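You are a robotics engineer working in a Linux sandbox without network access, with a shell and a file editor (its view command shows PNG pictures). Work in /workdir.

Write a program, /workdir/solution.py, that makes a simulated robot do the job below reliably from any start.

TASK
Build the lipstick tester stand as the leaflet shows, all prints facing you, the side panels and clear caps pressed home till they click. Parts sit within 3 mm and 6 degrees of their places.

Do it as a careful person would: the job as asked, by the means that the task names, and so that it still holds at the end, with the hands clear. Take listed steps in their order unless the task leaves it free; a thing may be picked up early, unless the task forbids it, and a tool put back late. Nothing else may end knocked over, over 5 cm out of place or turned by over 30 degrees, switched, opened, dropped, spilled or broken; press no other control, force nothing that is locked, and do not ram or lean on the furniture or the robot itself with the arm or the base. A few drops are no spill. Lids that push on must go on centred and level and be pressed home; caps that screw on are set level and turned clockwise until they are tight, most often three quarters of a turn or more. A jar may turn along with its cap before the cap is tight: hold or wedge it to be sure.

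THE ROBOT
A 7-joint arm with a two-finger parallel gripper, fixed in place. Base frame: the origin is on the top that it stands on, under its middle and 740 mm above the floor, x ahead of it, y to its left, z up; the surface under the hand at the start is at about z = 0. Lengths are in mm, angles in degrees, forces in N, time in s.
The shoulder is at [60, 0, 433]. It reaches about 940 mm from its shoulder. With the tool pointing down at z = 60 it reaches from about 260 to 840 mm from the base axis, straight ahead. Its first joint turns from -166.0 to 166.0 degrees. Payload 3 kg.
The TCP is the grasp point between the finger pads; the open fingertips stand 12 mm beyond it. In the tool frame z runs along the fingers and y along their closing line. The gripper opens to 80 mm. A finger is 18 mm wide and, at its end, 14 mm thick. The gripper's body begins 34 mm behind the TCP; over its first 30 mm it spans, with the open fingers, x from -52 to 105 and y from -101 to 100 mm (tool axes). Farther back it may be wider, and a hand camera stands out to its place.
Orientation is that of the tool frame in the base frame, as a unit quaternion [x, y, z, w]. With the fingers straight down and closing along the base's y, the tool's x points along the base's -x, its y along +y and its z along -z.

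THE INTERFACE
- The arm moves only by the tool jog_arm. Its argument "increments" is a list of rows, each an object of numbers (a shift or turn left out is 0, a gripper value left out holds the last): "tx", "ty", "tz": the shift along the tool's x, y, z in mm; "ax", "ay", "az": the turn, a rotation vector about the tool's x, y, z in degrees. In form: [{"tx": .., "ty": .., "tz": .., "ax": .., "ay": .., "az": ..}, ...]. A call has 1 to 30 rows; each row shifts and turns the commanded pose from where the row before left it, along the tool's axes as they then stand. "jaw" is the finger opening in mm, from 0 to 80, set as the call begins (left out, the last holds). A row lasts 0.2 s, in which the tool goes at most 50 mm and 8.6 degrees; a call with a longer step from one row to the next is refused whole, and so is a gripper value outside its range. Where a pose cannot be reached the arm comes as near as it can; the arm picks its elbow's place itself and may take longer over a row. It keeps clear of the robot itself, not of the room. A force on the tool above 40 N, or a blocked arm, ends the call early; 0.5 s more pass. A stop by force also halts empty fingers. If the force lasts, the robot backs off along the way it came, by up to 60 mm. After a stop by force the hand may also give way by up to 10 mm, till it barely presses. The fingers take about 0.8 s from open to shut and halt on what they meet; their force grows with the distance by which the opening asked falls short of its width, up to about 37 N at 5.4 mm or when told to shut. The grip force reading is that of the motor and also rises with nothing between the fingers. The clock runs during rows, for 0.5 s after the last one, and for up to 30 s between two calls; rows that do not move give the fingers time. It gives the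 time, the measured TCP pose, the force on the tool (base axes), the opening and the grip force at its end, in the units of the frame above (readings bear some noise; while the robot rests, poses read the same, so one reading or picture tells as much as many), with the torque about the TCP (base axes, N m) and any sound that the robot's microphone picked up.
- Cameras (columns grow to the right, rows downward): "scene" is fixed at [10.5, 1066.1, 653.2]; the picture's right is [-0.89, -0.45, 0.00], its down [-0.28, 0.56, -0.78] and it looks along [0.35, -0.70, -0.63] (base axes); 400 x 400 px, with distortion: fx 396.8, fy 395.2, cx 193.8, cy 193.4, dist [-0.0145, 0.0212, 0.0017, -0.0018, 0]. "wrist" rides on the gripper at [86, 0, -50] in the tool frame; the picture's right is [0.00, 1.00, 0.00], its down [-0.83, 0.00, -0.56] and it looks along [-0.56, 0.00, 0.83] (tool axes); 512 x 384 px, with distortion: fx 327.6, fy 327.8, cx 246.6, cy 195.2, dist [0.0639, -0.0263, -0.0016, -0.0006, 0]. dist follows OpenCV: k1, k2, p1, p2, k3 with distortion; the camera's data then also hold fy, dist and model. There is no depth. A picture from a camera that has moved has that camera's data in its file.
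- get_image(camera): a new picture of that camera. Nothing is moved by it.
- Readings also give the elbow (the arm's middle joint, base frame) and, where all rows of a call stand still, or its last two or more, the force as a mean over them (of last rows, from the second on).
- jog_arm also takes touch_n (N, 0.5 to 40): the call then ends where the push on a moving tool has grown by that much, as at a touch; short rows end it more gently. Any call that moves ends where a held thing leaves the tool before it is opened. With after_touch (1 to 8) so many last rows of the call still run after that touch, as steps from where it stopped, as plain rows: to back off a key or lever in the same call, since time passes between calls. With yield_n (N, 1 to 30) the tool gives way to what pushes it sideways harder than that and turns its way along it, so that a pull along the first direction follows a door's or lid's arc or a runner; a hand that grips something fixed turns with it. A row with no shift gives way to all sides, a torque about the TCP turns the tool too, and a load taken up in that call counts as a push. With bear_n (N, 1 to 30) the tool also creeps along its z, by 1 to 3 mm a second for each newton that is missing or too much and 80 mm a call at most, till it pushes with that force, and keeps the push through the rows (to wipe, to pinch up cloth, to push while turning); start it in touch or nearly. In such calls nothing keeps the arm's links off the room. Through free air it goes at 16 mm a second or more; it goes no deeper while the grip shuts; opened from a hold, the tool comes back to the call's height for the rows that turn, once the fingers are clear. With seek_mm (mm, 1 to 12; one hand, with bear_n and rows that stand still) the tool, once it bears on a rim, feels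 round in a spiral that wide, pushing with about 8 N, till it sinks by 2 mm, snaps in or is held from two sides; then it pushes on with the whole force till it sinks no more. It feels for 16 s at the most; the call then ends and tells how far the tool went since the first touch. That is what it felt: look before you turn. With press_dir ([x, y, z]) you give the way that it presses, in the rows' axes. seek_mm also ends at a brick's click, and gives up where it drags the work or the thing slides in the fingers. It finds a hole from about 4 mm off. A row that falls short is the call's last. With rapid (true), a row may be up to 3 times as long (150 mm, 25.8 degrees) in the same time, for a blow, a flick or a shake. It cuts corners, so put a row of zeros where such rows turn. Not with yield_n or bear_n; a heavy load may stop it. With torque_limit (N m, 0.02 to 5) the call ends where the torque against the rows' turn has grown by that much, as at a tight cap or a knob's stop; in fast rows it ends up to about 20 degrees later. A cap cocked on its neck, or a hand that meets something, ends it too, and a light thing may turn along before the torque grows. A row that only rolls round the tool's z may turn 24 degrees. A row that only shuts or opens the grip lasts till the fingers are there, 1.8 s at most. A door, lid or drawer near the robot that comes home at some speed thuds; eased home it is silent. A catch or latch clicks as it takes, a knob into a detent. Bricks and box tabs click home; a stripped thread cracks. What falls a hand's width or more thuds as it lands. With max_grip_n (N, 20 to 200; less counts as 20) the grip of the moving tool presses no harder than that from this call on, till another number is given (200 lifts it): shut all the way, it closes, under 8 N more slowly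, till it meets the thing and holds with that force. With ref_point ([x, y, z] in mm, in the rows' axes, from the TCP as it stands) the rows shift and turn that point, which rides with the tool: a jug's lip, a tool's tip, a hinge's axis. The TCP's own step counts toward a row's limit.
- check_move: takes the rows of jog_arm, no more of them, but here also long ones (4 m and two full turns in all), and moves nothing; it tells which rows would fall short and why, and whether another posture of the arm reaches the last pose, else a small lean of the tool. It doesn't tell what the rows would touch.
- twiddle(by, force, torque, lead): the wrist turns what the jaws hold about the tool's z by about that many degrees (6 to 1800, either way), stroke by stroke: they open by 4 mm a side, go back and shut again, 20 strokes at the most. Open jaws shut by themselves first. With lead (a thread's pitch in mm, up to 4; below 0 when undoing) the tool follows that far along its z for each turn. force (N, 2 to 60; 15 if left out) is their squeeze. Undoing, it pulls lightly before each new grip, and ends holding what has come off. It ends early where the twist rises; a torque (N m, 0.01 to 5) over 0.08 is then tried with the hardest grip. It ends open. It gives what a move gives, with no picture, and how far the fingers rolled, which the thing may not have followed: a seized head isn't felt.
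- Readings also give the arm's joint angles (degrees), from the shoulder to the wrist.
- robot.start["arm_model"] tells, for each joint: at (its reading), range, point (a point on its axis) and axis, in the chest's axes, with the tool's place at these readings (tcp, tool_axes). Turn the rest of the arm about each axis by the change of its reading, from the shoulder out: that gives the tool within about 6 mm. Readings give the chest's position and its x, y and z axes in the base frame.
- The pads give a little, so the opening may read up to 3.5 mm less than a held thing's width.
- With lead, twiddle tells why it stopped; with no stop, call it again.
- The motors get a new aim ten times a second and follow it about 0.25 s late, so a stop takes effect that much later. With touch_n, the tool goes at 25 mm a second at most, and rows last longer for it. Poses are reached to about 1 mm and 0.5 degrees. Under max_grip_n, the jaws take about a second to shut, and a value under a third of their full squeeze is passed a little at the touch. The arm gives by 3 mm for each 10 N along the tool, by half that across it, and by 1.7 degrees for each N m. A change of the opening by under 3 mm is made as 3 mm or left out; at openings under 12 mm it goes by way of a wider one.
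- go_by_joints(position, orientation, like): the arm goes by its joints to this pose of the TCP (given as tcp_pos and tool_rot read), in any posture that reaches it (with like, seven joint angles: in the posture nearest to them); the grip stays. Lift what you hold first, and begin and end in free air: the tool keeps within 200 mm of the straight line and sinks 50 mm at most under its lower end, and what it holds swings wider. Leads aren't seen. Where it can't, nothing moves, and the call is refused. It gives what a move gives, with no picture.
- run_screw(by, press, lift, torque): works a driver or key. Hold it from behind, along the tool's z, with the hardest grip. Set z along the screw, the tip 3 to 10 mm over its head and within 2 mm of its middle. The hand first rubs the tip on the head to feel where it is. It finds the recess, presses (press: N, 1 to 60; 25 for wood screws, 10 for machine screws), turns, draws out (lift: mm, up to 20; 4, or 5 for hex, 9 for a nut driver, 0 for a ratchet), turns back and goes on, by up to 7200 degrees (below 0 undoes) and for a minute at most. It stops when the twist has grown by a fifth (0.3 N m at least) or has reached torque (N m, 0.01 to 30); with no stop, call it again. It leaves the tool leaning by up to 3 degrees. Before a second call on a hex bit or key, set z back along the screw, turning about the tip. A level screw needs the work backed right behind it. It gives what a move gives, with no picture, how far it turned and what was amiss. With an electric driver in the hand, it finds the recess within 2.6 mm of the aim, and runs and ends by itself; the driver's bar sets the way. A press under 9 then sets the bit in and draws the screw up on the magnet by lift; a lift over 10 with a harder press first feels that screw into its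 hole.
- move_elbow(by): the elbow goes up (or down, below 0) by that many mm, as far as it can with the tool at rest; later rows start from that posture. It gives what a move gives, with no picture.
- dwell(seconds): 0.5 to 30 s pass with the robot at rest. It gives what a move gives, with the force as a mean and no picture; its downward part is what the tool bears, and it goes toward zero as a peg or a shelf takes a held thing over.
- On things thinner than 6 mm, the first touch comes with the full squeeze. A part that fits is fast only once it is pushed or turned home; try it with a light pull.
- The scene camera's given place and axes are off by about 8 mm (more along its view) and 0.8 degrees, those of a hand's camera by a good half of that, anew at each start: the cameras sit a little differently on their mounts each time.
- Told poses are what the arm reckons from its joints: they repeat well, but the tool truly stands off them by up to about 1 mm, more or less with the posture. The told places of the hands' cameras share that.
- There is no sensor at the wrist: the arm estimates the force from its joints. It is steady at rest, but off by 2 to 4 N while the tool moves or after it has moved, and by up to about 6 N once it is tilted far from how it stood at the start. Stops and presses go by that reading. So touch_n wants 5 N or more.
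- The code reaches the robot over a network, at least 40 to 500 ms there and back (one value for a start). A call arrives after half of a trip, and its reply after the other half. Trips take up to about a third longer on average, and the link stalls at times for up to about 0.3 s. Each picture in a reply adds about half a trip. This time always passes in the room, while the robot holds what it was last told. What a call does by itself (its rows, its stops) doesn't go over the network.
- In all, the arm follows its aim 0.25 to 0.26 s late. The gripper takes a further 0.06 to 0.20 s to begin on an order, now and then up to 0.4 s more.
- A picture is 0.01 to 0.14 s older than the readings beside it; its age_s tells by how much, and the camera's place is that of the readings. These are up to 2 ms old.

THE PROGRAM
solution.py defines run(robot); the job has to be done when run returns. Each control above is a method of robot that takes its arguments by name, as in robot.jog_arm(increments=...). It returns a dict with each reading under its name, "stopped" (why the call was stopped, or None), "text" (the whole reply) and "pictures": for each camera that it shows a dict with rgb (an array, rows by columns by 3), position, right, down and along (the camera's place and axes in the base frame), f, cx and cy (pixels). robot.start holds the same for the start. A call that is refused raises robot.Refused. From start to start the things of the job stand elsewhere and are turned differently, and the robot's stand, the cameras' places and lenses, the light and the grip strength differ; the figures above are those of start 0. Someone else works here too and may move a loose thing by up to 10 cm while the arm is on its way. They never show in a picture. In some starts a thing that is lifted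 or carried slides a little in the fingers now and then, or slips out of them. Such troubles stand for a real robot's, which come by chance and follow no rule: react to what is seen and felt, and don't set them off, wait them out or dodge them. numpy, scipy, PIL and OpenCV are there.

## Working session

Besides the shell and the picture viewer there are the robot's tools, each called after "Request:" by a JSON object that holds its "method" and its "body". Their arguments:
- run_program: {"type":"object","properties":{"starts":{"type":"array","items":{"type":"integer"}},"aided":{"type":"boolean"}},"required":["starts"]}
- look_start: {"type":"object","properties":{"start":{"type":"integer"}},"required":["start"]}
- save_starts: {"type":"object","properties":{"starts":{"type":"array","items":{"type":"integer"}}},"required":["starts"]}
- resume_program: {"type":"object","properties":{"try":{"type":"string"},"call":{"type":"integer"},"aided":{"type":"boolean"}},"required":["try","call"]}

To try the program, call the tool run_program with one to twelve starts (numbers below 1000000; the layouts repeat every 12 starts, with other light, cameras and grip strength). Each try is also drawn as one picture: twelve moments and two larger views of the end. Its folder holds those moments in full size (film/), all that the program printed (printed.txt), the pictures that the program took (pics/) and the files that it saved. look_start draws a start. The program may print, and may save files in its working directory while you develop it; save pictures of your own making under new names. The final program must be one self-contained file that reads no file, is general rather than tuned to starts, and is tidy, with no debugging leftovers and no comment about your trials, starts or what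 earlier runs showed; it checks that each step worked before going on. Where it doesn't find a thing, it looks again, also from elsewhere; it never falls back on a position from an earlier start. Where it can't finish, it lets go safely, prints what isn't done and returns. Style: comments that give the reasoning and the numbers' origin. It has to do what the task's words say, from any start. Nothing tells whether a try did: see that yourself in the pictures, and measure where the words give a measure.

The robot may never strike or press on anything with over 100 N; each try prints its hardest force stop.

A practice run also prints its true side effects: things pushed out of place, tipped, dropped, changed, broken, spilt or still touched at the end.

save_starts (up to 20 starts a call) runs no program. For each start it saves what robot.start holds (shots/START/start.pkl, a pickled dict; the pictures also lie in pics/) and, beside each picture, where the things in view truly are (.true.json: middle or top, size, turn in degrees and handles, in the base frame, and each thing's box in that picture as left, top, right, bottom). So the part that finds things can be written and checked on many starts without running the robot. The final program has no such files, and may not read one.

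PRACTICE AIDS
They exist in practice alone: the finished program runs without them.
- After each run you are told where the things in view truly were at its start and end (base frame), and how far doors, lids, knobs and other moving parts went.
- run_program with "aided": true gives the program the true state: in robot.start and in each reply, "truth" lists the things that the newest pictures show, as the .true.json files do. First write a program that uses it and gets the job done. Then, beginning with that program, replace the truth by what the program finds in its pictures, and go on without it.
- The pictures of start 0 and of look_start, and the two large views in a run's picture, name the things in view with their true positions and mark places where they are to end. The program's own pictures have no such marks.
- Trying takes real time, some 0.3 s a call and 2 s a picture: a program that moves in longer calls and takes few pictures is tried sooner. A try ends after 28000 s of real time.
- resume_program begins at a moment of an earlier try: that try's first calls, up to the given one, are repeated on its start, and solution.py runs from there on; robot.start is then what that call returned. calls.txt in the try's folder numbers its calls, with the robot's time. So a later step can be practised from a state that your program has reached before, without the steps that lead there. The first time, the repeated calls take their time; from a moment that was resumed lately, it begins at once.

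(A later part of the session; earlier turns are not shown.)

```bash
cd /workdir && ls && wc -l src/*.py && cat src/d_eyes.py
```

```text
__pycache__
build.sh
cal0.npy
cal0.py
calall.py
calib.pkl
capdata.pkl
capdata.py
capf.pkl
capf.py
capg.py
caps.pkl
capview.py
collect.py
core.py
crop.py
crops.py
data.py
dev.py
droptest.py
e1.py
e2.py
e3.py
e4.py
e5.py
ed.py
ex.py
gain.pkl
geo.py
gmm.py
kin.py
lg.py
lib0.py
lip.pkl
lipdata.py
m1.py
nw.py
ov.py
pics
replay.py
runs
sheet.py
shots
show.py
sim.py
simall.txt
simtr
sol_tracer.py
solution.py
src
st2.py
start0
stats.pkl
stats.py
t1.py
t10.py
t11.py
t12.py
t13.py
t14.py
t15.py
t16.py
t17.py
t18.py
t19.py
t2.py
t20.py
t21.py
t22.py
t23.py
t24.py
t25.py
t26.py
t27.py
t28.py
t29.py
t3.py
t30.py
t31.py
t32.py
t4.py
t5.py
t6.py
t7.py
t8.pkl
t8.py
t9.py
tab.py
tr.sh
tracer.py
v
why.py
  293 src/a_shapes.py
  313 src/b_arm.py
  229 src/c_plan.py
  335 src/d_eyes.py
  345 src/e_scout.py
  355 src/f_job.py
 1870 total


# ------------------------------------------------------------------ pictures

# Colours relative to the table's wood, which cancels the camera's cast: mean
# and spread of lightness, warmth and pinkness (see View.tones), measured on
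# the parts. A second row is the same stuff in shade or at a glancing angle.
COLOURS = {
    'wood': [(.2, -.04, -.01, .16, .06, .028), (-.25, .07, -.005, .35, .06, .028)],
    'black': [(-1.1, -.23, .02, .3, .05, .025), (-1.2, 0, .02, .4, .12, .04)],
    'white': [(.38, -.29, -.01, .17, .05, .025), (.08, -.23, 0, .2, .04, .02)],
    'grey': [(-.15, -.31, .02, .32, .04, .02)],
    'clear': [(-.03, -.25, -.055, .17, .05, .018), (-.1, -.15, -.04, .2, .05, .018),
              (-.35, -.23, -.012, .17, .05, .014)],  # on the tray
    'pink': [(-.1, -.15, .1, .27, .06, .03)],
    'gold': [(-.55, .72, -.13, .25, .14, .06), (-.5, .5, -.05, .2, .12, .05)],
    'maroon': [(-.8, .06, .72, .3, .08, .16), (-.77, .17, .36, .3, .06, .15),
               (.1, -.2, .3, .22, .05, .12)],  # under glare
    'teal': [(-.3, -.21, -.23, .28, .08, .05)],
    'violet': [(-.75, -.17, .34, .27, .08, .11), (-.66, -.48, .68, .27, .11, .12)],
    'cocoa': [(-.95, .27, .1, .24, .09, .06)],
    'sand': [(-.06, .05, .045, .2, .05, .02), (-.49, .17, .055, .22, .06, .022)],
    'ruby': [(-.75, .34, .6, .25, .08, .2), (-.6, .26, 1.02, .25, .08, .14)],
    'coral': [(-.52, .54, .27, .28, .13, .05)],
    'peony': [(-.42, -.03, .48, .25, .07, .1), (-.1, -.18, .59, .25, .06, .07)],
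}


def frame_of(picture):
    axes = np.array([picture['right'], picture['down'], picture['along']]).T
    return rigid(Rotation.from_matrix(axes).as_matrix(), picture['position'])


class Camera:
    """What is known of the hand camera."""

    def __init__(self, picture, tool):
        self.in_tool = inv(tool) @ frame_of(picture)
        self.slant = np.eye(4)  # how it truly sits, from where it is told to
        self.wood = None  # the table's colour as it sees it


class View:
    """A picture of the hand camera, freed of its distortion."""

    def __init__(self, picture, camera, opening):
        self.camera, self.told = camera, frame_of(picture)
        self.focal = np.array([picture['f'], picture['fy']])
        self.centre = np.array([picture['cx'], picture['cy']])
        K = np.vstack([np.c_[np.diag(self.focal), self.centre], [0, 0, 1]])
        size = picture['rgb'].shape[1::-1]
        x, y = cv2.initUndistortRectifyMap(K, np.array(picture['dist']), None, K, size, cv2.CV_32F)
        self.rgb = cv2.remap(picture['rgb'].astype(np.float32), x, y, cv2.INTER_CUBIC).clip(0, 255)
        hidden = ((x < 1) | (y < 1) | (x > size[0] - 2) | (y > size[1] - 2)).astype(np.uint8)
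        for finger in np.split(fingers(opening), 2):
            for part in (finger[finger[:, 2] > -15], finger[finger[:, 2] < -7]):
                self.paint(hidden, apply(self.told @ inv(camera.in_tool), part))
        self.clear = 1 - cv2.dilate(hidden, np.ones((7, 7))).astype(np.float32)

    def pose(self):
        return self.told @ self.camera.slant

    def eye(self):
        return self.pose()[:3, 3]

    def project(self, points):
        local = apply(inv(self.pose()), points)
        return local[..., :2] / np.maximum(local[..., 2:], 1e-3) * self.focal + self.centre

    def rays(self, pixels):
        flat = (pixels - self.centre) / self.focal
        return unit(np.concatenate([flat, np.ones_like(flat[..., :1])], -1)) @ self.pose()[:3, :3].T

    def paint(self, mask, points):
        """Mark the pixels that a convex body covers."""
        points = points[apply(inv(self.pose()), points)[:, 2] > 20]
        if len(points):
            cv2.fillConvexPoly(mask, cv2.convexHull(self.project(points).round().astype(np.int32)), 1)

    def uncovered(self, things):
        """1 where neither the fingers nor any of the things fill the picture."""
        mask = np.zeros(self.clear.shape, np.uint8)
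        for thing in things:
            for solid in thing.solids:
                self.paint(mask, apply(thing.pose, solid.skin(50)))
        return self.clear * (1 - cv2.dilate(mask, np.ones((5, 5))))

    @cached_property
    def tones(self):
        """Lightness, warmth and pinkness, as logarithms. Warmth runs from white to the wood's hue."""
        smooth = cv2.GaussianBlur(self.rgb, None, 0.7)
        rgb = smooth / self.camera.wood + 0.06
        r, g, b = np.log(rgb).transpose(2, 0, 1)
        r = np.where(smooth[..., 0] > 245, np.maximum(r, g + 0.55 * (g - b)), r)  # red is first to saturate
        return np.log(rgb.mean(2)), 0.5 * (r - g) + 0.87 * (g - b), 0.87 * (r - g) - 0.5 * (g - b)

    @cached_property
    def likeness(self):
        """For each colour, how well each pixel suits it beside the one that suits best."""
        tones = self.tones
        density = {name: sum(np.exp(-0.5 * sum(((t - m) / s) ** 2 for t, m, s in zip(tones, row, row[3:])))
                             / (row[3] * row[4] * row[5]) for row in rows) for name, rows in COLOURS.items()}
        best = np.max([*density.values(), 2 * density['wood']], axis=0) + 1
        likeness = {name: d / best for name, d in density.items()}
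        likeness['hole'] = np.clip((cv2.blur(tones[0], (41, 41)) - tones[0]) / 0.3, 0, 1)
        return likeness


def sample(image, pixels):
    """An image's values at any array of pixel positions; zero outside it."""
    flat = pixels.reshape(-1, 2).clip(-9, 9999).astype(np.float32)
    rows = np.resize(flat, (len(flat) // 1000 + 1, 1000, 2))  # remap wants a picture-sized map
    values = cv2.remap(image, rows, None, cv2.INTER_LINEAR)
    return values.reshape(-1, *image.shape[2:])[:len(flat)].reshape(pixels.shape[:-1] + image.shape[2:])


def wood_colour(views):
    """The median of the pixels that have a hue which wood can have under any cast."""
    rgb = np.vstack([v.rgb[::4, ::4].reshape(-1, 3) for v in views]) + 1
    r, g, b = np.log(rgb).T
    return np.median(rgb[(abs(r - g - 0.19) < 0.12) & (abs(g - b - 0.35) < 0.17) & (rgb[:, 1] > 70)], axis=0)


# ------------------------------------------------------------------- fitting

def outline(thing, view, others):
    """Points of the thing, in its own frame, at which the picture should show
    an edge; with their pixels, the outward normals there and the colour inside."""
    eye = view.eye()
    step = np.clip(norm(thing.middle() - eye) / 70, 1.5, 5)
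    edges = [s.edges(apply(inv(thing.pose), eye), step) for s in thing.coloured]
    points, tangents = (np.vstack(a) for a in zip(*edges))
    colours = np.repeat([s.colour for s in thing.coloured], [len(p) for p, _ in edges])
    pixels = view.project(apply(thing.pose, points))
    along = view.project(apply(thing.pose, points + 0.1 * tangents)) - pixels
    normals = unit(along)[:, ::-1] * [1, -1]
    distance = norm(apply(thing.pose, points) - eye)
    names, own = np.array([s.colour for s in thing.looks]), []
    good = (sample(view.clear, pixels) > 0.99) & (norm(along) * distance > 0.2 * 0.1 * view.focal[0])
    for side in (-1, 1):
        depth, solid = thing.hit(eye, view.rays(pixels + side * 0.6 * normals))
        seen = np.where(np.isfinite(depth), names[solid], '')
        own.append(seen == colours)
        good &= (depth > distance - 6) & (seen != 'any')
    good &= own[0] != own[1]
    for other in others:
        if good.any() and other is not thing:
            good[good] = other.hit(eye, view.rays(pixels[good]))[0] > distance[good] - 1
    normals *= np.where(own[0], 1, -1)[:, None]
    return points[good], pixels[good], normals[good], colours[good]


def find_edges(view, pixels, normals, colours, reach):
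    """Along each normal, the offset to the likeliest edge, and the trust in it
    (0 to 1). An edge is a peak of the colour's slope, best with the right
    colour inside and another outside, and within about `reach` pixels."""
    steps = np.arange(-2 * reach - 3, 2 * reach + 3.1, 0.5)
    spots = pixels[:, None] + steps[:, None] * normals[:, None]
    rgb = sample(view.rgb, spots) / view.camera.wood
    slope = gaussian_filter1d(rgb, 1.4, axis=1, order=1)
    slope = norm(slope - 0.7 * slope.mean(2, keepdims=True))  # shadows change lightness more than hue
    own = np.zeros(slope.shape)
    for colour in set(colours):
        own[colours == colour] = sample(view.likeness[colour], spots[colours == colour])
    own = gaussian_filter1d(own, 1.5, axis=1)
    before, here, after = slope[:, 3:-5], slope[:, 4:-4], slope[:, 5:-3]
    trust = (here >= before) * (here > after) * here / (here + 0.01) * sample(view.clear, spots[:, 4:-4])
    trust *= 0.15 + 0.85 * np.maximum(own[:, :-8] - own[:, 8:], 0)
    offsets = steps[4:-4] + 0.25 * (before - after) / np.minimum(before - 2 * here + after, -1e-9)
    best = np.arange(len(pixels)), np.argmax(trust * np.exp(-0.5 * (steps[4:-4] / reach) ** 2), axis=1)
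    return offsets[best] * (trust[best] > 0), trust[best]


def fit(thing, views, others, leeway, frame, reaches=(8, 5, 3, 2, 1.5), slant_leeway=np.zeros(6)):
    """Move the thing till its outline lies on the pictures' edges. `leeway` is how
    far it may be off along and about the axes of `frame`, and `slant_leeway` the
    same for the camera on its mount. Gives the share of the outline that was found."""
    camera, start, slant = views[0].camera, thing.pose, views[0].camera.slant
    leeway = np.r_[leeway, slant_leeway]
    free = np.eye(12)[leeway > 0] * leeway

    def put(x):
        thing.pose = frame @ twist((x @ free)[:6]) @ inv(frame) @ start
        camera.slant = slant @ twist((x @ free)[6:])

    def misses(x):
        put(x)
        return np.concatenate([np.sum((view.project(apply(thing.pose, points)) - edges) * normals, 1)
                               for view, points, edges, normals, _ in found])

    x = np.zeros(len(free))
    for reach in reaches:
        found = []
        for view in views:
            points, pixels, normals, colours = outline(thing, view, others)
            if len(points):
                offsets, trust = find_edges(view, pixels, normals, colours, reach)
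                found.append((view, points, pixels + offsets[:, None] * normals, normals, trust))
        if not found:
            return 0.0
        trust, miss = np.concatenate([f[4] for f in found]), misses(x)
        J = np.array([misses(x + 0.01 * e) - miss for e in np.eye(len(x))]).T * 100
        step = np.zeros(len(x))
        for _ in range(6):  # Cauchy weights let stray edges count for little
            weights = trust / (reach ** 2 + (2.5 * (miss + J @ step)) ** 2) * 1.5
            step = -np.linalg.solve(J.T @ (J * weights[:, None]) + np.eye(len(x)), J.T @ (weights * miss) + x)
        x += step
        miss = misses(x)
    return np.sum(trust * np.exp(-0.5 * miss ** 2)) / (len(trust) + 10)


def is_seen(points, view, others):
    """For each point, if it is in the picture and neither the fingers nor the others hide it."""
    pixels = view.project(points)
    seen = sample(view.clear, pixels) > 0.99
    for other in others:
        seen &= other.hit(view.eye(), view.rays(pixels))[0] > norm(points - view.eye()) - 2
    return seen


def cap_facing(cap, view, others):
    """Evidence that a lying cap's top is where its pose says, and not its mouth.
    Seen at a slant, a lid is darker than its rim and a mouth lighter, and through
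    a mouth the wood looks warmer. The weights are fitted on pictures of caps."""
    eye = apply(inv(cap.pose), view.eye())
    up, a = unit(eye * (X + Y)), np.radians(np.linspace(-45, 45, 13))[:, None]
    near, far = (43.8, 0) if eye[2] > 21.9 else (0, 43.8)
    evidence = -0.38
    for z, side, tone, weight in ((near, 1, 0, -12.7), (far, -1, 1, 18.0), (far, 1, 1, 5.4)):
        arc = side * np.cos(a) * up + np.sin(a) * np.cross(Z, up)
        points = apply(cap.pose, z * Z + np.array([5, 5.8, 6.6, 7.4, 9, 9.5, 10])[:, None, None] * arc)
        if is_seen(points, view, others).mean() < 0.8:
            return 0.0
        values = sample(view.tones[tone], view.project(points))
        evidence += weight * np.median(values[:4].mean(0) - values[4:].mean(0))  # the median drops highlights
    return evidence * np.sign(near - far)


def bar_facing(bar, view, others):
    """Evidence that a bar's three colour swatches are on its front. Their hue
    differs from the bar's by 0.18 or more; a bare side varies by under 0.05."""
    side = unit(apply(inv(bar.pose), view.eye()))[1]
    points = apply(bar.pose, [[(x + d, 17 * np.sign(side), 9) for d in (-27, -8, 0, 8, 27)] for x in (-55, 0, 55)])
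    hues = sample(np.dstack(view.tones[1:]), view.project(points))
    contrast = norm(hues[:, 1:4].mean(1) - hues[:, ::4].mean(1))[is_seen(points, view, others).all(1)]
    if abs(side) < 0.3 or len(contrast) < 2:
        return 0.0
    return -np.sign(side) * (2.0 if np.median(contrast) > 0.1 else -0.6)


def panel_facing(panel, view, others):
    """Evidence that a panel's tall end is where its pose says: more of its outline is found that way."""
    right, wrong = (fit(Thing('panel', pose), [view], others, [2, 2, 0, 0, 0, 2], shift(*panel.middle()), (3, 2, 1.5))
                    for pose in (panel.pose, flipped(panel)))
    return 10 * (right - wrong)


def flipped(thing):
    """The pose that fills the same room the other way round."""
    return thing.pose @ (shift(z=thing.height) @ turn('x', 180) if thing.round else turn('z', 180))


# ----------------------------------------------------------------- searching

class Matcher:
    """Rates poses of a kind of thing by how much of its colours they explain."""

    def __init__(self, kind, views, known):
        self.thing = Thing(kind, shift())
        solids = self.thing.coloured
        step = max(8, np.sqrt(sum(np.prod(np.sort(s.half)[1:]) for s in solids) / 8))
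        parts = []
        for solid in solids:
            points, areas = solid.patches(step)
            bare = np.min([s.distance(points + 0.05 * unit(areas)) for s in self.thing.looks], axis=0) > 0
            bare &= norm(areas) > 5
            parts.append((points[bare], areas[bare], [solid.colour] * bare.sum()))
        self.points, self.areas, self.colours = (np.concatenate(a) for a in zip(*parts))
        self.views = views
        self.masks = [view.uncovered(known) for view in views]
        # Gold mirrors its surroundings, so that little of it need show its own colour.
        self.evidence = [{c: (view.likeness[c] - (0.1 if c == 'gold' else 0.35)) * mask for c in np.unique(self.colours)}
                         for view, mask in zip(views, self.masks)]

    def score(self, poses):
        """The area, in mm2 as the cameras see it, that has the right colour, less that which hasn't."""
        totals = {colour: np.zeros(len(poses)) for colour in self.evidence[0]}
        for view, evidence in zip(self.views, self.evidence):
            shown = np.maximum(unit(apply(inv(poses), view.eye()[None])[:, 0] - self.points.mean(0)) @ self.areas.T, 0)
            pixels = view.project(apply(poses, self.points))
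            for colour, image in evidence.items():
                mine = self.colours == colour
                totals[colour] += np.sum(shown[:, mine] * sample(image, pixels[:, mine]), 1)
        if 'gold' in totals:  # a lipstick needs both its colours, for wood in shade looks like sand
            return np.sqrt(np.prod(np.maximum(list(totals.values()), 0), axis=0))
        return sum(totals.values())

    def guesses(self, rests, count, random):
        """Rest poses, turned at random and slid along the table till a patch lies on a pixel of its colour."""
        guesses = []
        for view, evidence in zip(self.views, self.evidence):
            for colour, image in evidence.items():
                pixels = np.argwhere(image > 0.2)[:, ::-1]
                if len(pixels):
                    n = count // (len(self.views) * len(evidence))
                    rays = view.rays(random.choice(pixels, n) + 0.0)
                    poses = twists(random.uniform(-180, 180, (n, 1)) * np.eye(6)[5]) @ random.choice(rests, n)
                    patch = apply(poses, random.choice(self.points[self.colours == colour], (n, 1)))[:, 0]
                    seen = view.eye() + rays * ((patch[:, 2] - view.eye()[2]) / rays[:, 2])[:, None]
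                    poses[:, :3, 3] += seen - patch
                    guesses.append(poses[rays[:, 2] < -0.3])
        return np.concatenate(guesses + [np.zeros((0, 4, 4))])

    def climb(self, poses, leeway, random, rounds=10, tries=30):
        """Improve each pose by random steps, ever smaller, about the thing's middle."""
        for k in range(rounds):
            steps = random.normal(size=(len(poses), tries, 6)) * leeway * 0.75 ** k
            steps[:, 0] = 0
            middles = apply(poses, Z[None] * self.thing.height / 2)
            moves = twists(steps.reshape(-1, 6)).reshape(len(poses), tries, 4, 4)
            moves[..., :3, 3] += middles - (moves[..., :3, :3] @ middles[..., None])[..., 0]
            trials = moves @ poses[:, None]
            scores = self.score(trials.reshape(-1, 4, 4)).reshape(len(poses), tries)
            poses = trials[np.arange(len(poses)), scores.argmax(1)]
        return poses

    def distinct(self, poses, scores, count):
        """The best poses, leaving out those that are much like a better one."""
        size = self.thing.solids[0].half * (not self.thing.round)
        ends = apply(poses, [size * (X + Y), -size * (X + Y) + self.thing.height * Z])
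        free, chosen = scores > 0, []
        while free.any() and len(chosen) < count:
            chosen.append(np.argmax(np.where(free, scores, -1)))
            free &= norm(ends - ends[chosen[-1]]).max(1) > 18 + size.max() / 4
        return poses[chosen]
```

```bash
cd /workdir && cat src/e_scout.py
```

```text
# ------------------------------------------------------------------- looking

SUPPORTS = ('plinth', 'tray', 'rack')
FACING = {'cap': cap_facing, 'white': bar_facing, 'grey': bar_facing, 'panel': panel_facing}
# The kit; big things come first, since what they cover is left out of later searches.
KIT = ('card', 'panel', 'panel', 'tray', 'white', 'grey', 'pot', 'peony', 'coral', 'ruby', 'violet', 'cocoa', 'sand',
       *['cap'] * 6)
FOUND = 0.16  # share of an outline: true ones get 0.25 to 0.75, chance fits about 0.1


class Scout:
    """Takes the pictures, and keeps the arm's list of things true."""

    def __init__(self, arm):
        self.arm, self.random = arm, arm.random
        self.camera = Camera(arm.robot.start['pictures']['wrist'], arm.pose)
        self.plinth = None
        self.table = np.zeros((0, 2), np.float32)  # the corners of the wood seen so far
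        self.ghosts = []  # what was taken for a part, but wasn't there at a close look

    def snap(self):
        return View(self.arm.robot.get_image(camera='wrist')['pictures']['wrist'], self.camera, self.arm.width)

    def look(self, target, distance, tilts=(0, 25), sides=None, subject=None, unlike=()):
        """Picture a point from about `distance`, tilted from the vertical within
        `tilts`, from one of the headings `sides`. Of many such places the easiest
        is taken that shows the subject and differs from the views `unlike`."""
        arm, draw = self.arm, self.random.uniform
        for slack in (0, 1, 2):
            count = 120
            side = draw(0, 360, count) if sides is None else self.random.choice(sides, count)
            side = side + draw(-15, 15, count) * (1 + slack)
            tilt = draw(tilts[0] - 8 * slack, tilts[1] + 8 * slack, count)
            roll, far = self.random.normal(0, 40 + 30 * slack, count), draw(1, 1.3 + 0.3 * slack, count)
            cameras = np.array([shift(*target) @ hand_down(s + 180, t) @ turn('z', r + 90) @ shift(z=-distance * f)
                                for s, t, r, f in zip(side, tilt, roll, far)])
            tools, eyes = cameras @ inv(self.camera.in_tool), cameras[:, :3, 3]
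            q, cost = arm.kin.postures(tools)
            cost += 8 * (far - 1) + np.abs(q - arm.q).max(1) / 60
            for view in unlike:
                cost += 6 * np.exp(-(norm(eyes - view.eye()) / (0.6 * distance)) ** 2)
            best = [k for k in np.argsort(cost)[:30] if np.isfinite(cost[k])]
            if best:
                best = [k for k, room in zip(best, arm.path_room(q[best])) if room > 20][:12]
            for k in sorted(best, key=lambda k: cost[k] + 15 * self.hidden(subject, eyes[k]))[:2]:
                try:
                    arm.travel(tools[k], q[k])
                except NoWay:
                    continue
                return self.snap()
        raise NoWay('there is no place to look from')

    def hidden(self, thing, eye):
        """The share of a thing that others hide from a point."""
        if thing is None:
            return 0.0
        points = apply(thing.pose, thing.skin(max(thing.solids[0].half) / 1.5))
        nearest = np.min([t.hit(eye, unit(points - eye))[0] for t in self.arm.bodies([thing])], axis=0)
        return np.mean(nearest < norm(points - eye) - 2)

    def spread_table(self, views):
        """Add the wood in the views to the table's outline."""
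        cells = np.stack(np.meshgrid(*[np.arange(-1100, 1100, 8.0)] * 2, [0]), -1)[:, :, 0]
        wood = np.max([sample(v.likeness['wood'] * v.clear, v.project(cells)) for v in views], axis=0) > 0.3
        wood = cv2.morphologyEx(wood.astype(np.uint8), cv2.MORPH_OPEN, np.ones((7, 7))) > 0
        corners = np.vstack([self.table, cells[wood][:, :2].astype(np.float32)])
        self.table = cv2.convexHull(corners)[:, 0] if len(corners) else corners

    def inland(self, points):
        """How far points are inside the table's outline."""
        if len(self.table) < 3:
            return np.full(len(points), -np.inf)
        inward = unit(np.roll(self.table, -1, 0) - self.table)[:, ::-1] * [-1, 1]
        return np.min(points[:, :2] @ inward.T - np.sum(self.table * inward, 1), axis=1)

    def ground(self, points):
        """The height of whatever lies under each point."""
        heights = [t.height * (t.distance(points * (X + Y) + Z) < 0) for t in self.arm.things if t.kind in SUPPORTS]
        return np.max(heights + [np.zeros(len(points))], axis=0)

    def rests(self, kind, fallen):
        """The poses, but for place and heading, in which a thing may stand or have fallen."""
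        poses = resting_poses(Thing(kind, shift()))
        usual = {'leaflet': [shift(z=6) @ turn('x', -30)], 'card': [shift(z=4)], 'panel': [shift(z=16)],  # in the rack
                 'cap': poses[1:] * 3 + [shift(), shift(z=5)]}  # or in a hole of the tray
        if not fallen:
            return np.array(usual.get(kind, [shift()]))
        levels = [0, 0] + [t.height for t in self.arm.things if t.kind in SUPPORTS]
        return np.array([raised(pose, level) for pose in poses for level in levels] + usual.get(kind, []))

    def leeway(self, thing):
        """The directions in which a thing's pose is open, and the frame that they are in."""
        if thing.kind == 'card' and not thing.askew:  # it may lean a little about its foot
            return np.array([1, 0.3, 0, 3, 0, 0.3] if thing.seat else [4, 4, 0, 1, 0, 4]), thing.pose
        spins = not thing.round or abs(thing.pose[2, 2]) < 0.9
        return np.array([4, 4, 4, 6, 6, 6] if thing.askew else [4, 4, 0, 0, 0, 6 * spins]), shift(*thing.middle())

    def refine(self, thing, views):
        return fit(thing, views, self.arm.bodies(), *self.leeway(thing))

    def search(self, kind, views, rests, askew=False, near=None):
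        """The likeliest thing of a kind that is not yet known, and the share of its outline."""
        known = self.arm.bodies()
        ghosts = [t for t in self.ghosts if t.kind == kind]
        matcher = Matcher(kind, views, [t for t in known if t.kind not in SUPPORTS] + ghosts)
        corners = matcher.thing.skin(1e3)

        def possible(poses):
            middles = apply(poses, Z[None] * matcher.thing.height / 2)[:, 0]
            good = (self.inland(middles) > -25) & (room_around(middles[:, None], known) > 1)
            if self.plinth:  # the kit's patch, and the 10 cm that a thing may be moved
                good &= (np.abs(apply(inv(self.plinth.pose), middles)[:, :2] - [-40, -90]) < [500, 420]).all(1)
            if near is not None:
                good &= norm((middles - near)[:, :2]) < 150
            lowest = apply(poses, corners)[..., 2].min(1)  # the rack holds a panel 16 mm up
            return poses[good & (lowest > -4) & (lowest < np.maximum(self.ground(middles) + 6 + 75 * askew, 17))]

        poses = possible(matcher.guesses(rests, 20000 if askew else 5000, self.random))
        step = 4 + matcher.thing.solids[0].half.max() / 5
        for count in (40 if askew else 14, 6):
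            if len(poses):
                poses = matcher.distinct(poses, matcher.score(poses), count)
            if len(poses):
                poses = possible(matcher.climb(poses, np.array([step, step, step * askew, 20 * askew, 20 * askew, 20]),
                                               self.random))
        if kind == 'tray' and len(poses):  # its holes match as well one row off, or crosswise
            jumps = [shift(25.75 * i, 25.75 * j) @ turn('z', 90 * (i % 2))
                     for i in range(-4, 5) for j in range(-4, 5) if (i + j) % 2 == 0]
            poses = (poses[:, None] @ np.array(jumps)).reshape(-1, 4, 4)
        best, rating, share = None, 0, 0.0
        for pose in matcher.distinct(poses, matcher.score(poses), 4) if len(poses) else []:
            thing = Thing(kind, pose, 1.0)
            thing.askew = askew
            found = fit(thing, views, known, *self.leeway(thing), reaches=(5, 3, 2, 1.5))
            new = found ** 2 * matcher.score(thing.pose[None])[0]
            if new > rating:
                best, rating, share = thing, new, found
        return best, share

    def calibrate(self, plinth, views):
        """Fit the camera's seat on its mount (off by some 5 mm and half a degree) along with the plinth."""
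        return fit(plinth, views, self.arm.bodies(), [10, 10, 0, 0, 0, 4], plinth.pose,
                   reaches=(10, 8, 6, 4, 3, 2, 1.5, 1.5), slant_leeway=[5, 5, 5, 0.5, 0.5, 0.5])

    def find_plinth(self):
        """Look round from high up, beginning where the hand is. The hand keeps
        to the near side of what it looks at, since there is a wall somewhere beyond."""
        views, self.camera.slant = [], np.eye(4)
        for swing in heading(self.arm.pose[:3, 3]) + np.array([0, 35, -35, 70, -70, 15, -15, 105, -105]):
            views.append(self.look(apply(turn('z', swing), [540, 0, 0]), 470, (5, 20), [swing + 180]))
            self.camera.wood = wood_colour(views) if self.camera.wood is None else self.camera.wood
            self.spread_table(views[-1:])
            plinth, share = self.search('plinth', views[-3:], self.rests('plinth', False))
            if share < 0.1:
                continue
            for side in heading(-plinth.middle()) + np.array([-60, 60]):  # glare spoils any single view
                views.append(self.look(plinth.middle(), 450, (12, 25), [side]))
            plinth, _ = self.search('plinth', views[-3:], self.rests('plinth', False))
            # A black thing of another size fits only with the camera far off its mount.
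            if plinth and self.calibrate(plinth, views[-3:]) > 0.35 and norm(self.camera.slant[:3, 3]) < 20:
                if plinth.pose[:2, 1] @ plinth.pose[:2, 3] < 0:  # its front is to the robot
                    plinth.pose = flipped(plinth)
                plinth.margin = 0.0
                return plinth, views[-3:]
            self.camera.slant = np.eye(4)
        raise Trouble('the plinth is not to be seen')

    def overview(self, distance=460, jitter=0):
        """Pictures that cover the kit's patch, each part of it from two places or more."""
        places = np.array([(270, 40), (150, -280), (-110, -300), (-330, -240), (-320, 70), (-60, 90)])
        places = places + self.random.uniform(-jitter, jitter, places.shape)
        views = [self.look(apply(self.plinth.pose, [*place, 0]), distance) for place in places]
        self.spread_table(views)
        return views

    def find_tall_things(self, views, wall):
        """Add the leaflet, the rack with its load, and the keep-outs round the kit's patch."""
        stand, found = self.plinth.pose, []
        for kind in ('leaflet', 'panel', 'panel'):
            found.append(self.find(kind, views) or self.find(kind, self.overview(jitter=90)))
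            if not found[-1]:
                raise Trouble(f'the {kind} is not to be seen')
        leaflet, left, right = sorted(found, key=lambda t: (t.kind, t.middle() @ stand[:3, 0]))
        leaflet.margin = 4.0
        # The rack holds the panels 80 mm apart and the card 107 mm behind them.
        # From above the card is a mere line, so look at its front.
        rack = shift(*(left.middle() + right.middle())[:2] / 2) @ turn('z', heading(right.middle() - left.middle()))
        card = Thing('card', rack @ shift(0, 107, 4), 1.0)
        card.views = views
        for side in heading(-rack[:, 1]) + np.array([-25, 25]):
            views.append(self.look(apply(rack, [0, 50, 60]), 400, (25, 40), [side]))
        if abs(norm(right.middle() - left.middle()) - 80) > 8 or self.refine(card, views[-2:]) < FOUND:
            raise Trouble('the card is not to be seen')
        # The table's left edge is square to the heading in which the wood ends soonest.
        turns = [stand @ turn('z', a) for a in range(165, 196)]
        ends = [((self.table - stand[:2, 3]) @ T[:2, 0]).max() for T in turns]
        edge, foot = turns[np.argmin(ends)], leaflet.pose[:2, 3]
        wall.pose = shift(*foot) @ turn('z', heading(-edge[:, 0])) @ shift(y=185)
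        self.arm.things += [card, Thing('rack', rack), Thing('goods', edge @ shift(min(ends) + 60)),
                            Thing('easel', shift(*foot) @ turn('z', heading(leaflet.pose[:, 0])), 5),
                            Thing('sign', stand @ shift(490, 100))]

    def survey(self):
        """Find the plinth, calibrate the camera on it and find all else."""
        unseen = Thing('unseen', shift(z=285))  # over the leaflet's top
        things = self.arm.things = [t for t in self.arm.things if t.kind in ('mount', 'pole', 'column')] + [unseen]
        self.plinth = None
        self.plinth, views = self.find_plinth()
        wall = Thing('wall', self.plinth.pose @ shift(y=270))  # it is some 350 mm behind, and a little askew
        things += [self.plinth, wall]
        views += self.overview()
        self.find_tall_things(views, wall)
        unseen.pose = shift(z=105)  # over the panels in their rack
        for side in heading(self.plinth.pose[:, 0]) + np.array([-90, 0, 180]):
            views.append(self.look(self.plinth.middle(), 280, (15, 30), [side], self.plinth))
        self.calibrate(self.plinth, views)
        for thing in things:
            if thing.kind in ('leaflet', 'panel', 'card'):
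                self.refresh(thing, views, FOUND)
        for attempt in range(3):
            for kind in dict.fromkeys(KIT):
                while self.missing(kind) and self.find(kind, views, fallen=attempt > 0):
                    pass
            if attempt == 2 or not any(self.missing(kind) for kind in KIT):
                break
            views = self.overview(360, 90)
        things.remove(unseen)

    def missing(self, kind):
        return KIT.count(kind) > sum(t.kind == kind for t in self.arm.things)

    def find(self, kind, views, fallen=False):
        """Add a thing of that kind to the list, if the views show one more."""
        rests = self.rests(kind, fallen)
        thing, share = self.search(kind, views, rests)
        for tilt in (6, 20, 60) * fallen:  # it may lie on anything, and lean by about so much
            if share < 0.4:
                tilts = twists(self.random.normal(0, [0, 0, 0, tilt, tilt, 0], (400, 6)))
                poses = tilts @ self.random.choice(rests, 400)
                poses[:, 2, 3] += self.random.uniform(-15, 90, 400)
                leaning, more = self.search(kind, views, poses, askew=True)
                if more > share * (1 if thing and thing.askew else 1.3):
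                    thing, share = leaning, more
        if share < FOUND:
            return None
        thing.views = views
        self.arm.things.append(thing)
        return thing

    def find_again(self, kind, places):
        """Look for a thing round the places where it was last, then all over the table."""
        for place in places:
            views = []
            for _ in range(3):
                views.append(self.look(place * (X + Y), 330, (10, 35), unlike=views))
            thing = self.find(kind, views, fallen=True)
            if thing:
                return thing
        for distance in (460, 360):
            thing = self.find(kind, self.overview(distance, 70), fallen=True)
            if thing:
                return thing
        self.ghosts = []
        raise Trouble(f'the {kind} is not to be seen')

    def inspect(self, thing):
        """Measure a loose thing from close by, and find out which way round it is. Gives the views."""
        distance = 170 + 0.9 * thing.solids[0].half.max() + 70 * (thing.kind == 'card')
        tilts, sides = (15, 35), None
        standing = thing.round and abs(thing.pose[2, 2]) > 0.7  # a cap is hardly ever on its lid
        asks = thing.kind in FACING and not thing.sure and not standing
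        if thing.kind == 'card':
            sides = [heading(-thing.pose[:, 1])]
        elif thing.kind == 'panel' or asks:  # a panel shows its steps, a bar its print, a cap its ends
            axis = thing.pose[:3, {'panel': 0, 'cap': 2}.get(thing.kind, 1)]
            tilts = (42, 52) if thing.kind == 'cap' else (30, 42)
            sides = [heading(axis), heading(-axis)] if abs(axis[2]) < 0.8 else None
        views, before = [], thing.pose
        for _ in range(4):
            try:
                views.append(self.look(thing.middle(), distance, tilts, sides, thing, views))
            except NoWay:
                self.ghosts.append(thing)  # no part lies where the arm can't even look at it
                raise Lost(thing, []) from None
            if self.refine(thing, views) < FOUND:
                thing.pose = before
                if len(views) > 1:
                    if thing.steady:  # it has been taken for a part twice
                        self.ghosts.append(thing)
                    raise Lost(thing)
                continue
            if asks:
                evidence = sum(FACING[thing.kind](thing, v, self.arm.bodies([thing])) for v in views)
                if abs(evidence) < 0.9 and len(views) < 4:
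                    continue
                if evidence < 0:
                    thing.pose = flipped(thing)
                    self.refine(thing, views)
                thing.sure, asks = abs(evidence) > 0.5, False
            if len(views) >= (3 if thing.askew else 1 if thing.round else 2):
                break
        thing.margin = 0.0
        for other in self.arm.obstacles([thing]):  # the hand will pass close to its neighbours
            if other.margin and other.kind in KIT and other.distance(thing.middle()) < 120:
                self.refresh(other, other.views + views)
        return views

    def refresh(self, thing, views, least=0.35):
        """Take a better pose from the views, if they show that share of the outline."""
        before, old = thing.pose, thing.middle()
        share = self.refine(thing, views)
        if share > least + 0.02 * norm(thing.middle() - old):
            return True
        thing.pose = before
        return False

    def check_stand(self, subject=None, unlike=()):
        """Measure the plinth anew, since it is loose; the fitted parts go along. Gives the view."""
        plinth, views = self.plinth, []
        while len(views) < 5:
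            front, before = heading(-plinth.pose[:, 1]), plinth.pose
            target = (plinth.middle() + (subject or plinth).middle()) / 2
            views.append(self.look(target, 290 + 30 * len(views), (15, 35), front + np.array([-30, 0, 30]),
                                   subject, [*unlike, *views]))
            if self.refresh(plinth, views[-1:], 0.4):
                change = untwist(inv(before) @ plinth.pose)
                if norm(change[:2]) < 1.5:  # within the scatter of single views, so average
                    plinth.pose = before @ twist(change / 2)
            elif len(views) > 1:
                fitted = [t for t in self.arm.things if t.seat or t is plinth]
                self.arm.things = [t for t in self.arm.things if t not in fitted]
                moved, share = self.search('plinth', views, self.rests('plinth', False), near=plinth.middle())
                self.arm.things += fitted
                if share < 0.35:
                    continue
                plinth.pose = moved.pose if moved.pose[:2, 0] @ before[:2, 0] > 0 else flipped(moved)
            else:
                continue
            for thing in self.arm.things:
                if thing.seat:
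                    thing.pose = plinth.pose @ thing.seat.pose
            return views[-1]
        raise Trouble('the plinth is not to be seen')
```

```bash
cd /workdir && cat src/a_shapes.py
```

```text
"""Build the lipstick tester stand as its leaflet shows.

The hand camera is first calibrated on the plinth. Every part is then found by
its colours, measured by fitting its outline, picked with a grasp that also
suits its place, felt into its seat, pressed home if it clicks, and checked.
A part that was moved or dropped is simply looked for again.

Units are mm, degrees and N. A pose is a 4 x 4 matrix in the base frame. Each
part's own frame has its origin under its middle, z up and its print facing -y.
"""
import heapq
from collections import namedtuple
from functools import cached_property

import cv2
import numpy as np
from scipy.ndimage import gaussian_filter1d
from scipy.spatial.transform import Rotation


# ------------------------------------------------------------------ geometry

X, Y, Z = np.eye(3)


def shift(x=0.0, y=0.0, z=0.0):
    T = np.eye(4)
    T[:3, 3] = x, y, z
    return T


def turn(axis, degrees):
    return rigid(Rotation.from_euler(axis, degrees, degrees=True).as_matrix())


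def rigid(R, p=(0, 0, 0)):
    T = shift(*p)
    T[:3, :3] = R
    return T


def twist(v):
    """The pose for a shift v[:3] and a rotation vector v[3:]."""
    return rigid(cv2.Rodrigues(np.radians(v[3:6]))[0], v[:3])


def twists(v):
    """The same for a stack of them."""
    T = np.tile(np.eye(4), (len(v), 1, 1))
    T[:, :3, :3], T[:, :3, 3] = Rotation.from_rotvec(v[:, 3:], degrees=True).as_matrix(), v[:, :3]
    return T


def untwist(T):
    return np.r_[T[:3, 3], Rotation.from_matrix(T[:3, :3]).as_rotvec(degrees=True)]


def inv(T):
    return np.linalg.inv(T)


def apply(T, points):
    """Points moved by one pose, or by each of a stack of poses."""
    moved = np.asarray(points) @ np.swapaxes(T[..., :3, :3], -1, -2)
    return moved + (T[:3, 3] if T.ndim == 2 else T[:, None, :3, 3])


def norm(v):
    return np.sqrt(np.sum(np.square(v), axis=-1))


def unit(v):
    return v / np.maximum(norm(v), 1e-9)[..., None]


def heading(v):
    return np.degrees(np.arctan2(v[1], v[0]))


def angle(a, b):
    return np.degrees(np.arccos(np.clip(unit(a) @ unit(b), -1, 1)))


def raised(T, height):
    return shift(z=height) @ T


def hand_down(yaw, lean=0.0):
    """Tool axes, fingers down, the camera looking towards `yaw`. A positive
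    lean swings the fingertips that way too, and so lowers the camera."""
    return turn('z', yaw) @ turn('y', 180 - lean)


# -------------------------------------------------------------------- shapes

def spread(half, step):
    """A column of values across -1..1: the middles of pieces of 2 * half at most `step` long."""
    count = int(np.ceil(2 * half / step))
    return (2 * np.arange(count)[:, None] + 1) / count - 1


class Solid(namedtuple('Solid', 'round centre half colour')):
    """A box, or a cylinder along z."""

    def distance(self, points):
        d = np.abs(points - self.centre.astype(points.dtype))
        x, y, z = (d[..., i] for i in range(3))
        z = z - self.half[2]
        if self.round:
            x = y = np.hypot(x, y) - self.half[0]
            outside = np.hypot(np.maximum(x, 0), np.maximum(z, 0))
        else:
            x, y = x - self.half[0], y - self.half[1]
            outside = np.sqrt(sum(np.maximum(c, 0) ** 2 for c in (x, y, z)))
        return outside + np.minimum(np.maximum(np.maximum(x, y), z), 0)

    def skin(self, step):
        """Points about `step` apart on the surface, edges included."""
        x, y, z = (np.linspace(-1, 1, int(np.ceil(2 * h / step)) + 1) for h in self.half)
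        if self.round:
            a = np.linspace(0, 2 * np.pi, max(8, int(6.3 * self.half[0] / step)), endpoint=False)
            grid = np.array([(np.cos(t), np.sin(t), h) for t in a for h in z] + [(0, 0, -1), (0, 0, 1)])
        else:
            grid = np.stack(np.meshgrid(x, y, z), -1).reshape(-1, 3)
            grid = grid[np.abs(grid).max(1) == 1]
        return self.centre + grid * self.half

    def patches(self, step):
        """The surface cut into patches: their middles, and their normals scaled by their areas."""
        cuts = [spread(h, step) for h in self.half]
        if self.round:
            radius, a = self.half[0], np.pi * spread(np.pi * self.half[0], min(step, 0.8 * self.half[0]))
            ring = np.cos(a) * X + np.sin(a) * Y
            side = np.vstack([ring + z * Z for z in cuts[2]])
            faces = [(side, side * (X + Y), 4 * np.pi * radius * self.half[2])]
            faces += [(np.vstack([0.7 * ring[::2], 0 * Z]) + end * Z, end * Z, np.pi * radius ** 2) for end in (-1, 1)]
        else:
            faces = [(np.array([i * u + j * v + end * w for i in cuts[k - 2] for j in cuts[k - 1]]), end * w,
                      4 * (self.half @ u) * (self.half @ v))
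                     for k, (u, v, w) in enumerate(((Y, Z, X), (Z, X, Y), (X, Y, Z))) for end in (-1, 1)]
        return (self.centre + np.vstack([p for p, _, _ in faces]) * self.half,
                np.vstack([np.broadcast_to(n, p.shape) * area / len(p) for p, n, area in faces]))

    def edges(self, eye, step):
        """Points on the edges, and on a cylinder's flanks as seen from `eye`, with their tangents."""
        if self.round:
            a = np.pi * spread(np.pi * self.half[0], step)
            lines = [(np.cos(a) * X + np.sin(a) * Y + end * Z, np.cos(a) * Y - np.sin(a) * X) for end in (-1, 1)]
            eye = (eye - self.centre)[:2]
            wide = np.arccos(min(self.half[0] / norm(eye), 1))
            lines += [(np.cos(a) * X + np.sin(a) * Y + spread(self.half[2], step) * Z, Z)
                      for a in np.radians(heading(eye)) + [-wide, wide]]
        else:
            lines = [(spread(self.half @ u, step) * u + i * v + j * w, u)
                     for u, v, w in ((X, Y, Z), (Y, Z, X), (Z, X, Y)) for i in (-1, 1) for j in (-1, 1)]
        return (self.centre + np.vstack([p for p, _ in lines]) * self.half,
                np.vstack([np.broadcast_to(t, p.shape) for p, t in lines]))

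    def span(self, eye, rays):
        """Where the lines eye + t * ray enter and leave; enter > leave for a miss."""
        eye = eye - self.centre
        safe = np.where(np.abs(rays) < 1e-9, 1e-9, rays)
        a, b = (-self.half - eye) / safe, (self.half - eye) / safe
        enter, leave = np.minimum(a, b), np.maximum(a, b)
        if not self.round:
            return enter.max(-1), leave.min(-1)
        flat = np.sum(safe[..., :2] ** 2, -1)
        middle = -(safe[..., :2] @ eye[:2]) / flat
        square = middle ** 2 - (eye[:2] @ eye[:2] - self.half[0] ** 2) / flat
        reach = np.where(square > 0, np.sqrt(np.abs(square)), -1e9)
        return np.maximum(enter[..., 2], middle - reach), np.minimum(leave[..., 2], middle + reach)


def box(x, y, z, colour=''):
    """Each of x, y and z is a range, or a width about zero."""
    spans = np.array([s if np.ndim(s) else (-s / 2, s / 2) for s in (x, y, z)], float)
    return Solid(False, spans.mean(1), np.diff(spans)[:, 0] / 2, colour)


def rod(diameter, z, colour='', x=0.0, y=0.0):
    across = np.array([-diameter, diameter]) / 2
    return box(x + across, y + across, z, colour)._replace(round=True)


# The kit, measured on rectified close-ups from the calibrated hand camera.
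SHADES = ('violet', 'cocoa', 'sand', 'ruby', 'coral', 'peony')
SHAPES = {
    'plinth': [box(286.6, 143.6, (0, 20), 'any')],
    'panel': [box(6, 100, (0, 26), 'maroon'), box(6, (0, 50), (0, 62), 'maroon'),
              box(6, (-36, -20), (0, 48), 'maroon'), box(6, (20, 36), (0, 84), 'maroon')],
    'white': [box(216, 34, (0, 18))],
    'grey': [box(216, 34, (0, 18))],
    'cap': [rod(20.7, (0, 43.8), 'clear')],
    'pot': [rod(40, (0.3, 44), 'teal'), rod(41, (44, 54), 'white')],
    'card': [box(170, 3, (0, 200), 'white')],
    'tray': [box(197, 147, (0, 18))],
    'rack': [box(192, (-70, 132), (0, 26))],
    'leaflet': [box(423, (0, 4), (0, 303), 'white')],
    'easel': [box(423, (70, 230), (0, 130))],
    'mount': [box((-190, 146), (-131, 213), (60, 100)), rod(270, (0, 60))],
    'column': [rod(165, (100, 500))],
    'pole': [rod(80, (100, 1200))],
    # Keep-outs: the wall, the shop's goods beside the kit's patch, and all that is not yet surveyed.
    'wall': [box(3000, (0, 400), (0, 1200))],
    'goods': [box((0, 400), 900, (0, 140))],
    'sign': [box((0, 400), (0, 400), (0, 320))],
    'unseen': [box(4000, 4000, (-50, 0))],
}
KEEP_OUTS = ('easel', 'wall', 'goods', 'sign', 'unseen')
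SHAPES.update({shade: [rod(20.6, (0, 36), shade), rod(15.9, (36, 56), 'gold'), rod(12, (56, 72), shade)]
               for shade in SHADES})
# Prints and holes, as skins that only the camera cares about. The sides of the
# plinth and the bars mirror the table, so that their tops alone show their colour.
MARKS = {
    'plinth': [box(286.6, 143.6, (19.9, 20.01), 'black')],
    'card': [box(170, (-1.6, -1.5), (0, 145), 'pink'), box(170, (-1.6, -1.5), (145, 200))],
    'tray': [rod(22.5, (18, 18.1), 'hole', 51.5 * (i - 1.5), 51.5 * (j - 1)) for i in range(4) for j in range(3)],
}
MARKS.update({bar: [box(216, 34, (18, 18.1), bar)] + [rod(22.4, (18.1, 18.2), 'hole', x) for x in (-54, 0, 54)]
              for bar in ('white', 'grey')})
MARKS.update({shade: [rod(12.2, (65, 76), 'any')] for shade in SHADES})  # the tip is cut aslant


class Thing:
    def __init__(self, kind, pose, margin=0.0):
        self.kind, self.pose = kind, pose
        self.solids = SHAPES[kind]
        self.looks = self.solids + MARKS.get(kind, [])
        self.coloured = [s for s in self.looks if s.colour not in ('', 'any')]
        self.margin = margin  # how much more room it needs, being less well known
        self.seat = None  # its place on the stand, once it is there
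        self.home = False  # if it has clicked there, where it has to
        self.sure = False  # if it is known which way round it is
        self.askew = False  # if it leans on something
        self.steady = False  # if it has been missed, but turned out not to have moved
        self.cleared = False  # if it is known to be out of the stand's shadow
        self.views = []  # the pictures that it was found in, while it has not been moved
        self.mishaps = 0
        self.round = self.solids[0].round
        self.height = max(s.centre[2] + s.half[2] for s in self.solids)

    def skin(self, step=10):
        return np.vstack([s.skin(step) for s in self.solids])

    def middle(self):
        return apply(self.pose, [0, 0, self.height / 2])

    def upright(self):
        return self.pose[2, 2] > 0.9

    def hit(self, eye, rays):
        """For each ray, how far it goes to the thing, and the solid that it meets."""
        back = inv(self.pose)
        spans = np.array([s.span(apply(back, eye), rays @ back[:3, :3].T) for s in self.looks])
        depth = np.where((spans[:, 0] < spans[:, 1]) & (spans[:, 0] > 0), spans[:, 0], np.inf)
        return depth.min(0), depth.argmin(0)

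    def distance(self, points):
        local = apply(inv(self.pose).astype(points.dtype), points)
        return np.min([s.distance(local) for s in self.solids], axis=0) - self.margin


# The hand in the tool frame, from the given figures and pictures of its sides:
# palm, body, the block opposite the camera, the camera and its stalk.
HAND = np.vstack([
    box(38, 196, (-40, -34)).skin(9), box(46, 206, (-60, -44)).skin(14),
    box(60, 206, (-115, -75)).skin(25), box((-54, -30), 34, (-82, -45)).skin(9),
    apply(shift(94, 0, -66) @ turn('y', -34), box(26, 30, 26).skin(9)),
    apply(shift(55, 0, -85) @ turn('y', -25), box(60, 10, 10).skin(10)),
    box(88, (-92, 60), (-165, -115)).skin(28)])
FINGER = np.vstack([box(18, (0, 14), (-8, 12)).skin(5), box(20, (6, 22), (-18, -14)).skin(7),
                    box(21, (12, 27), (-34, -23)).skin(7)])


def fingers(opening):
    one = FINGER + [0, opening / 2, 0]
    return np.vstack([one, one * [1, -1, 1]])


def room_around(points, things, enough=30.0):
    """For each of a stack of point sets, its least distance to the things."""
    points = points.astype(np.float32)
    room = np.full(len(points), enough)
    for thing in things:
        corners = apply(thing.pose, thing.skin(1e3))
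        pad = enough + thing.margin + 0.1 * thing.solids[0].half[0] * thing.round
        low, high = corners.min(0) - pad, corners.max(0) + pad
        near = points[..., 2] < high[2]
        for i in range(2):
            near &= (points[..., i] > low[i]) & (points[..., i] < high[i])
        if near.any():
            np.minimum.at(room, np.nonzero(near)[0], thing.distance(points[near]))
    return room
```

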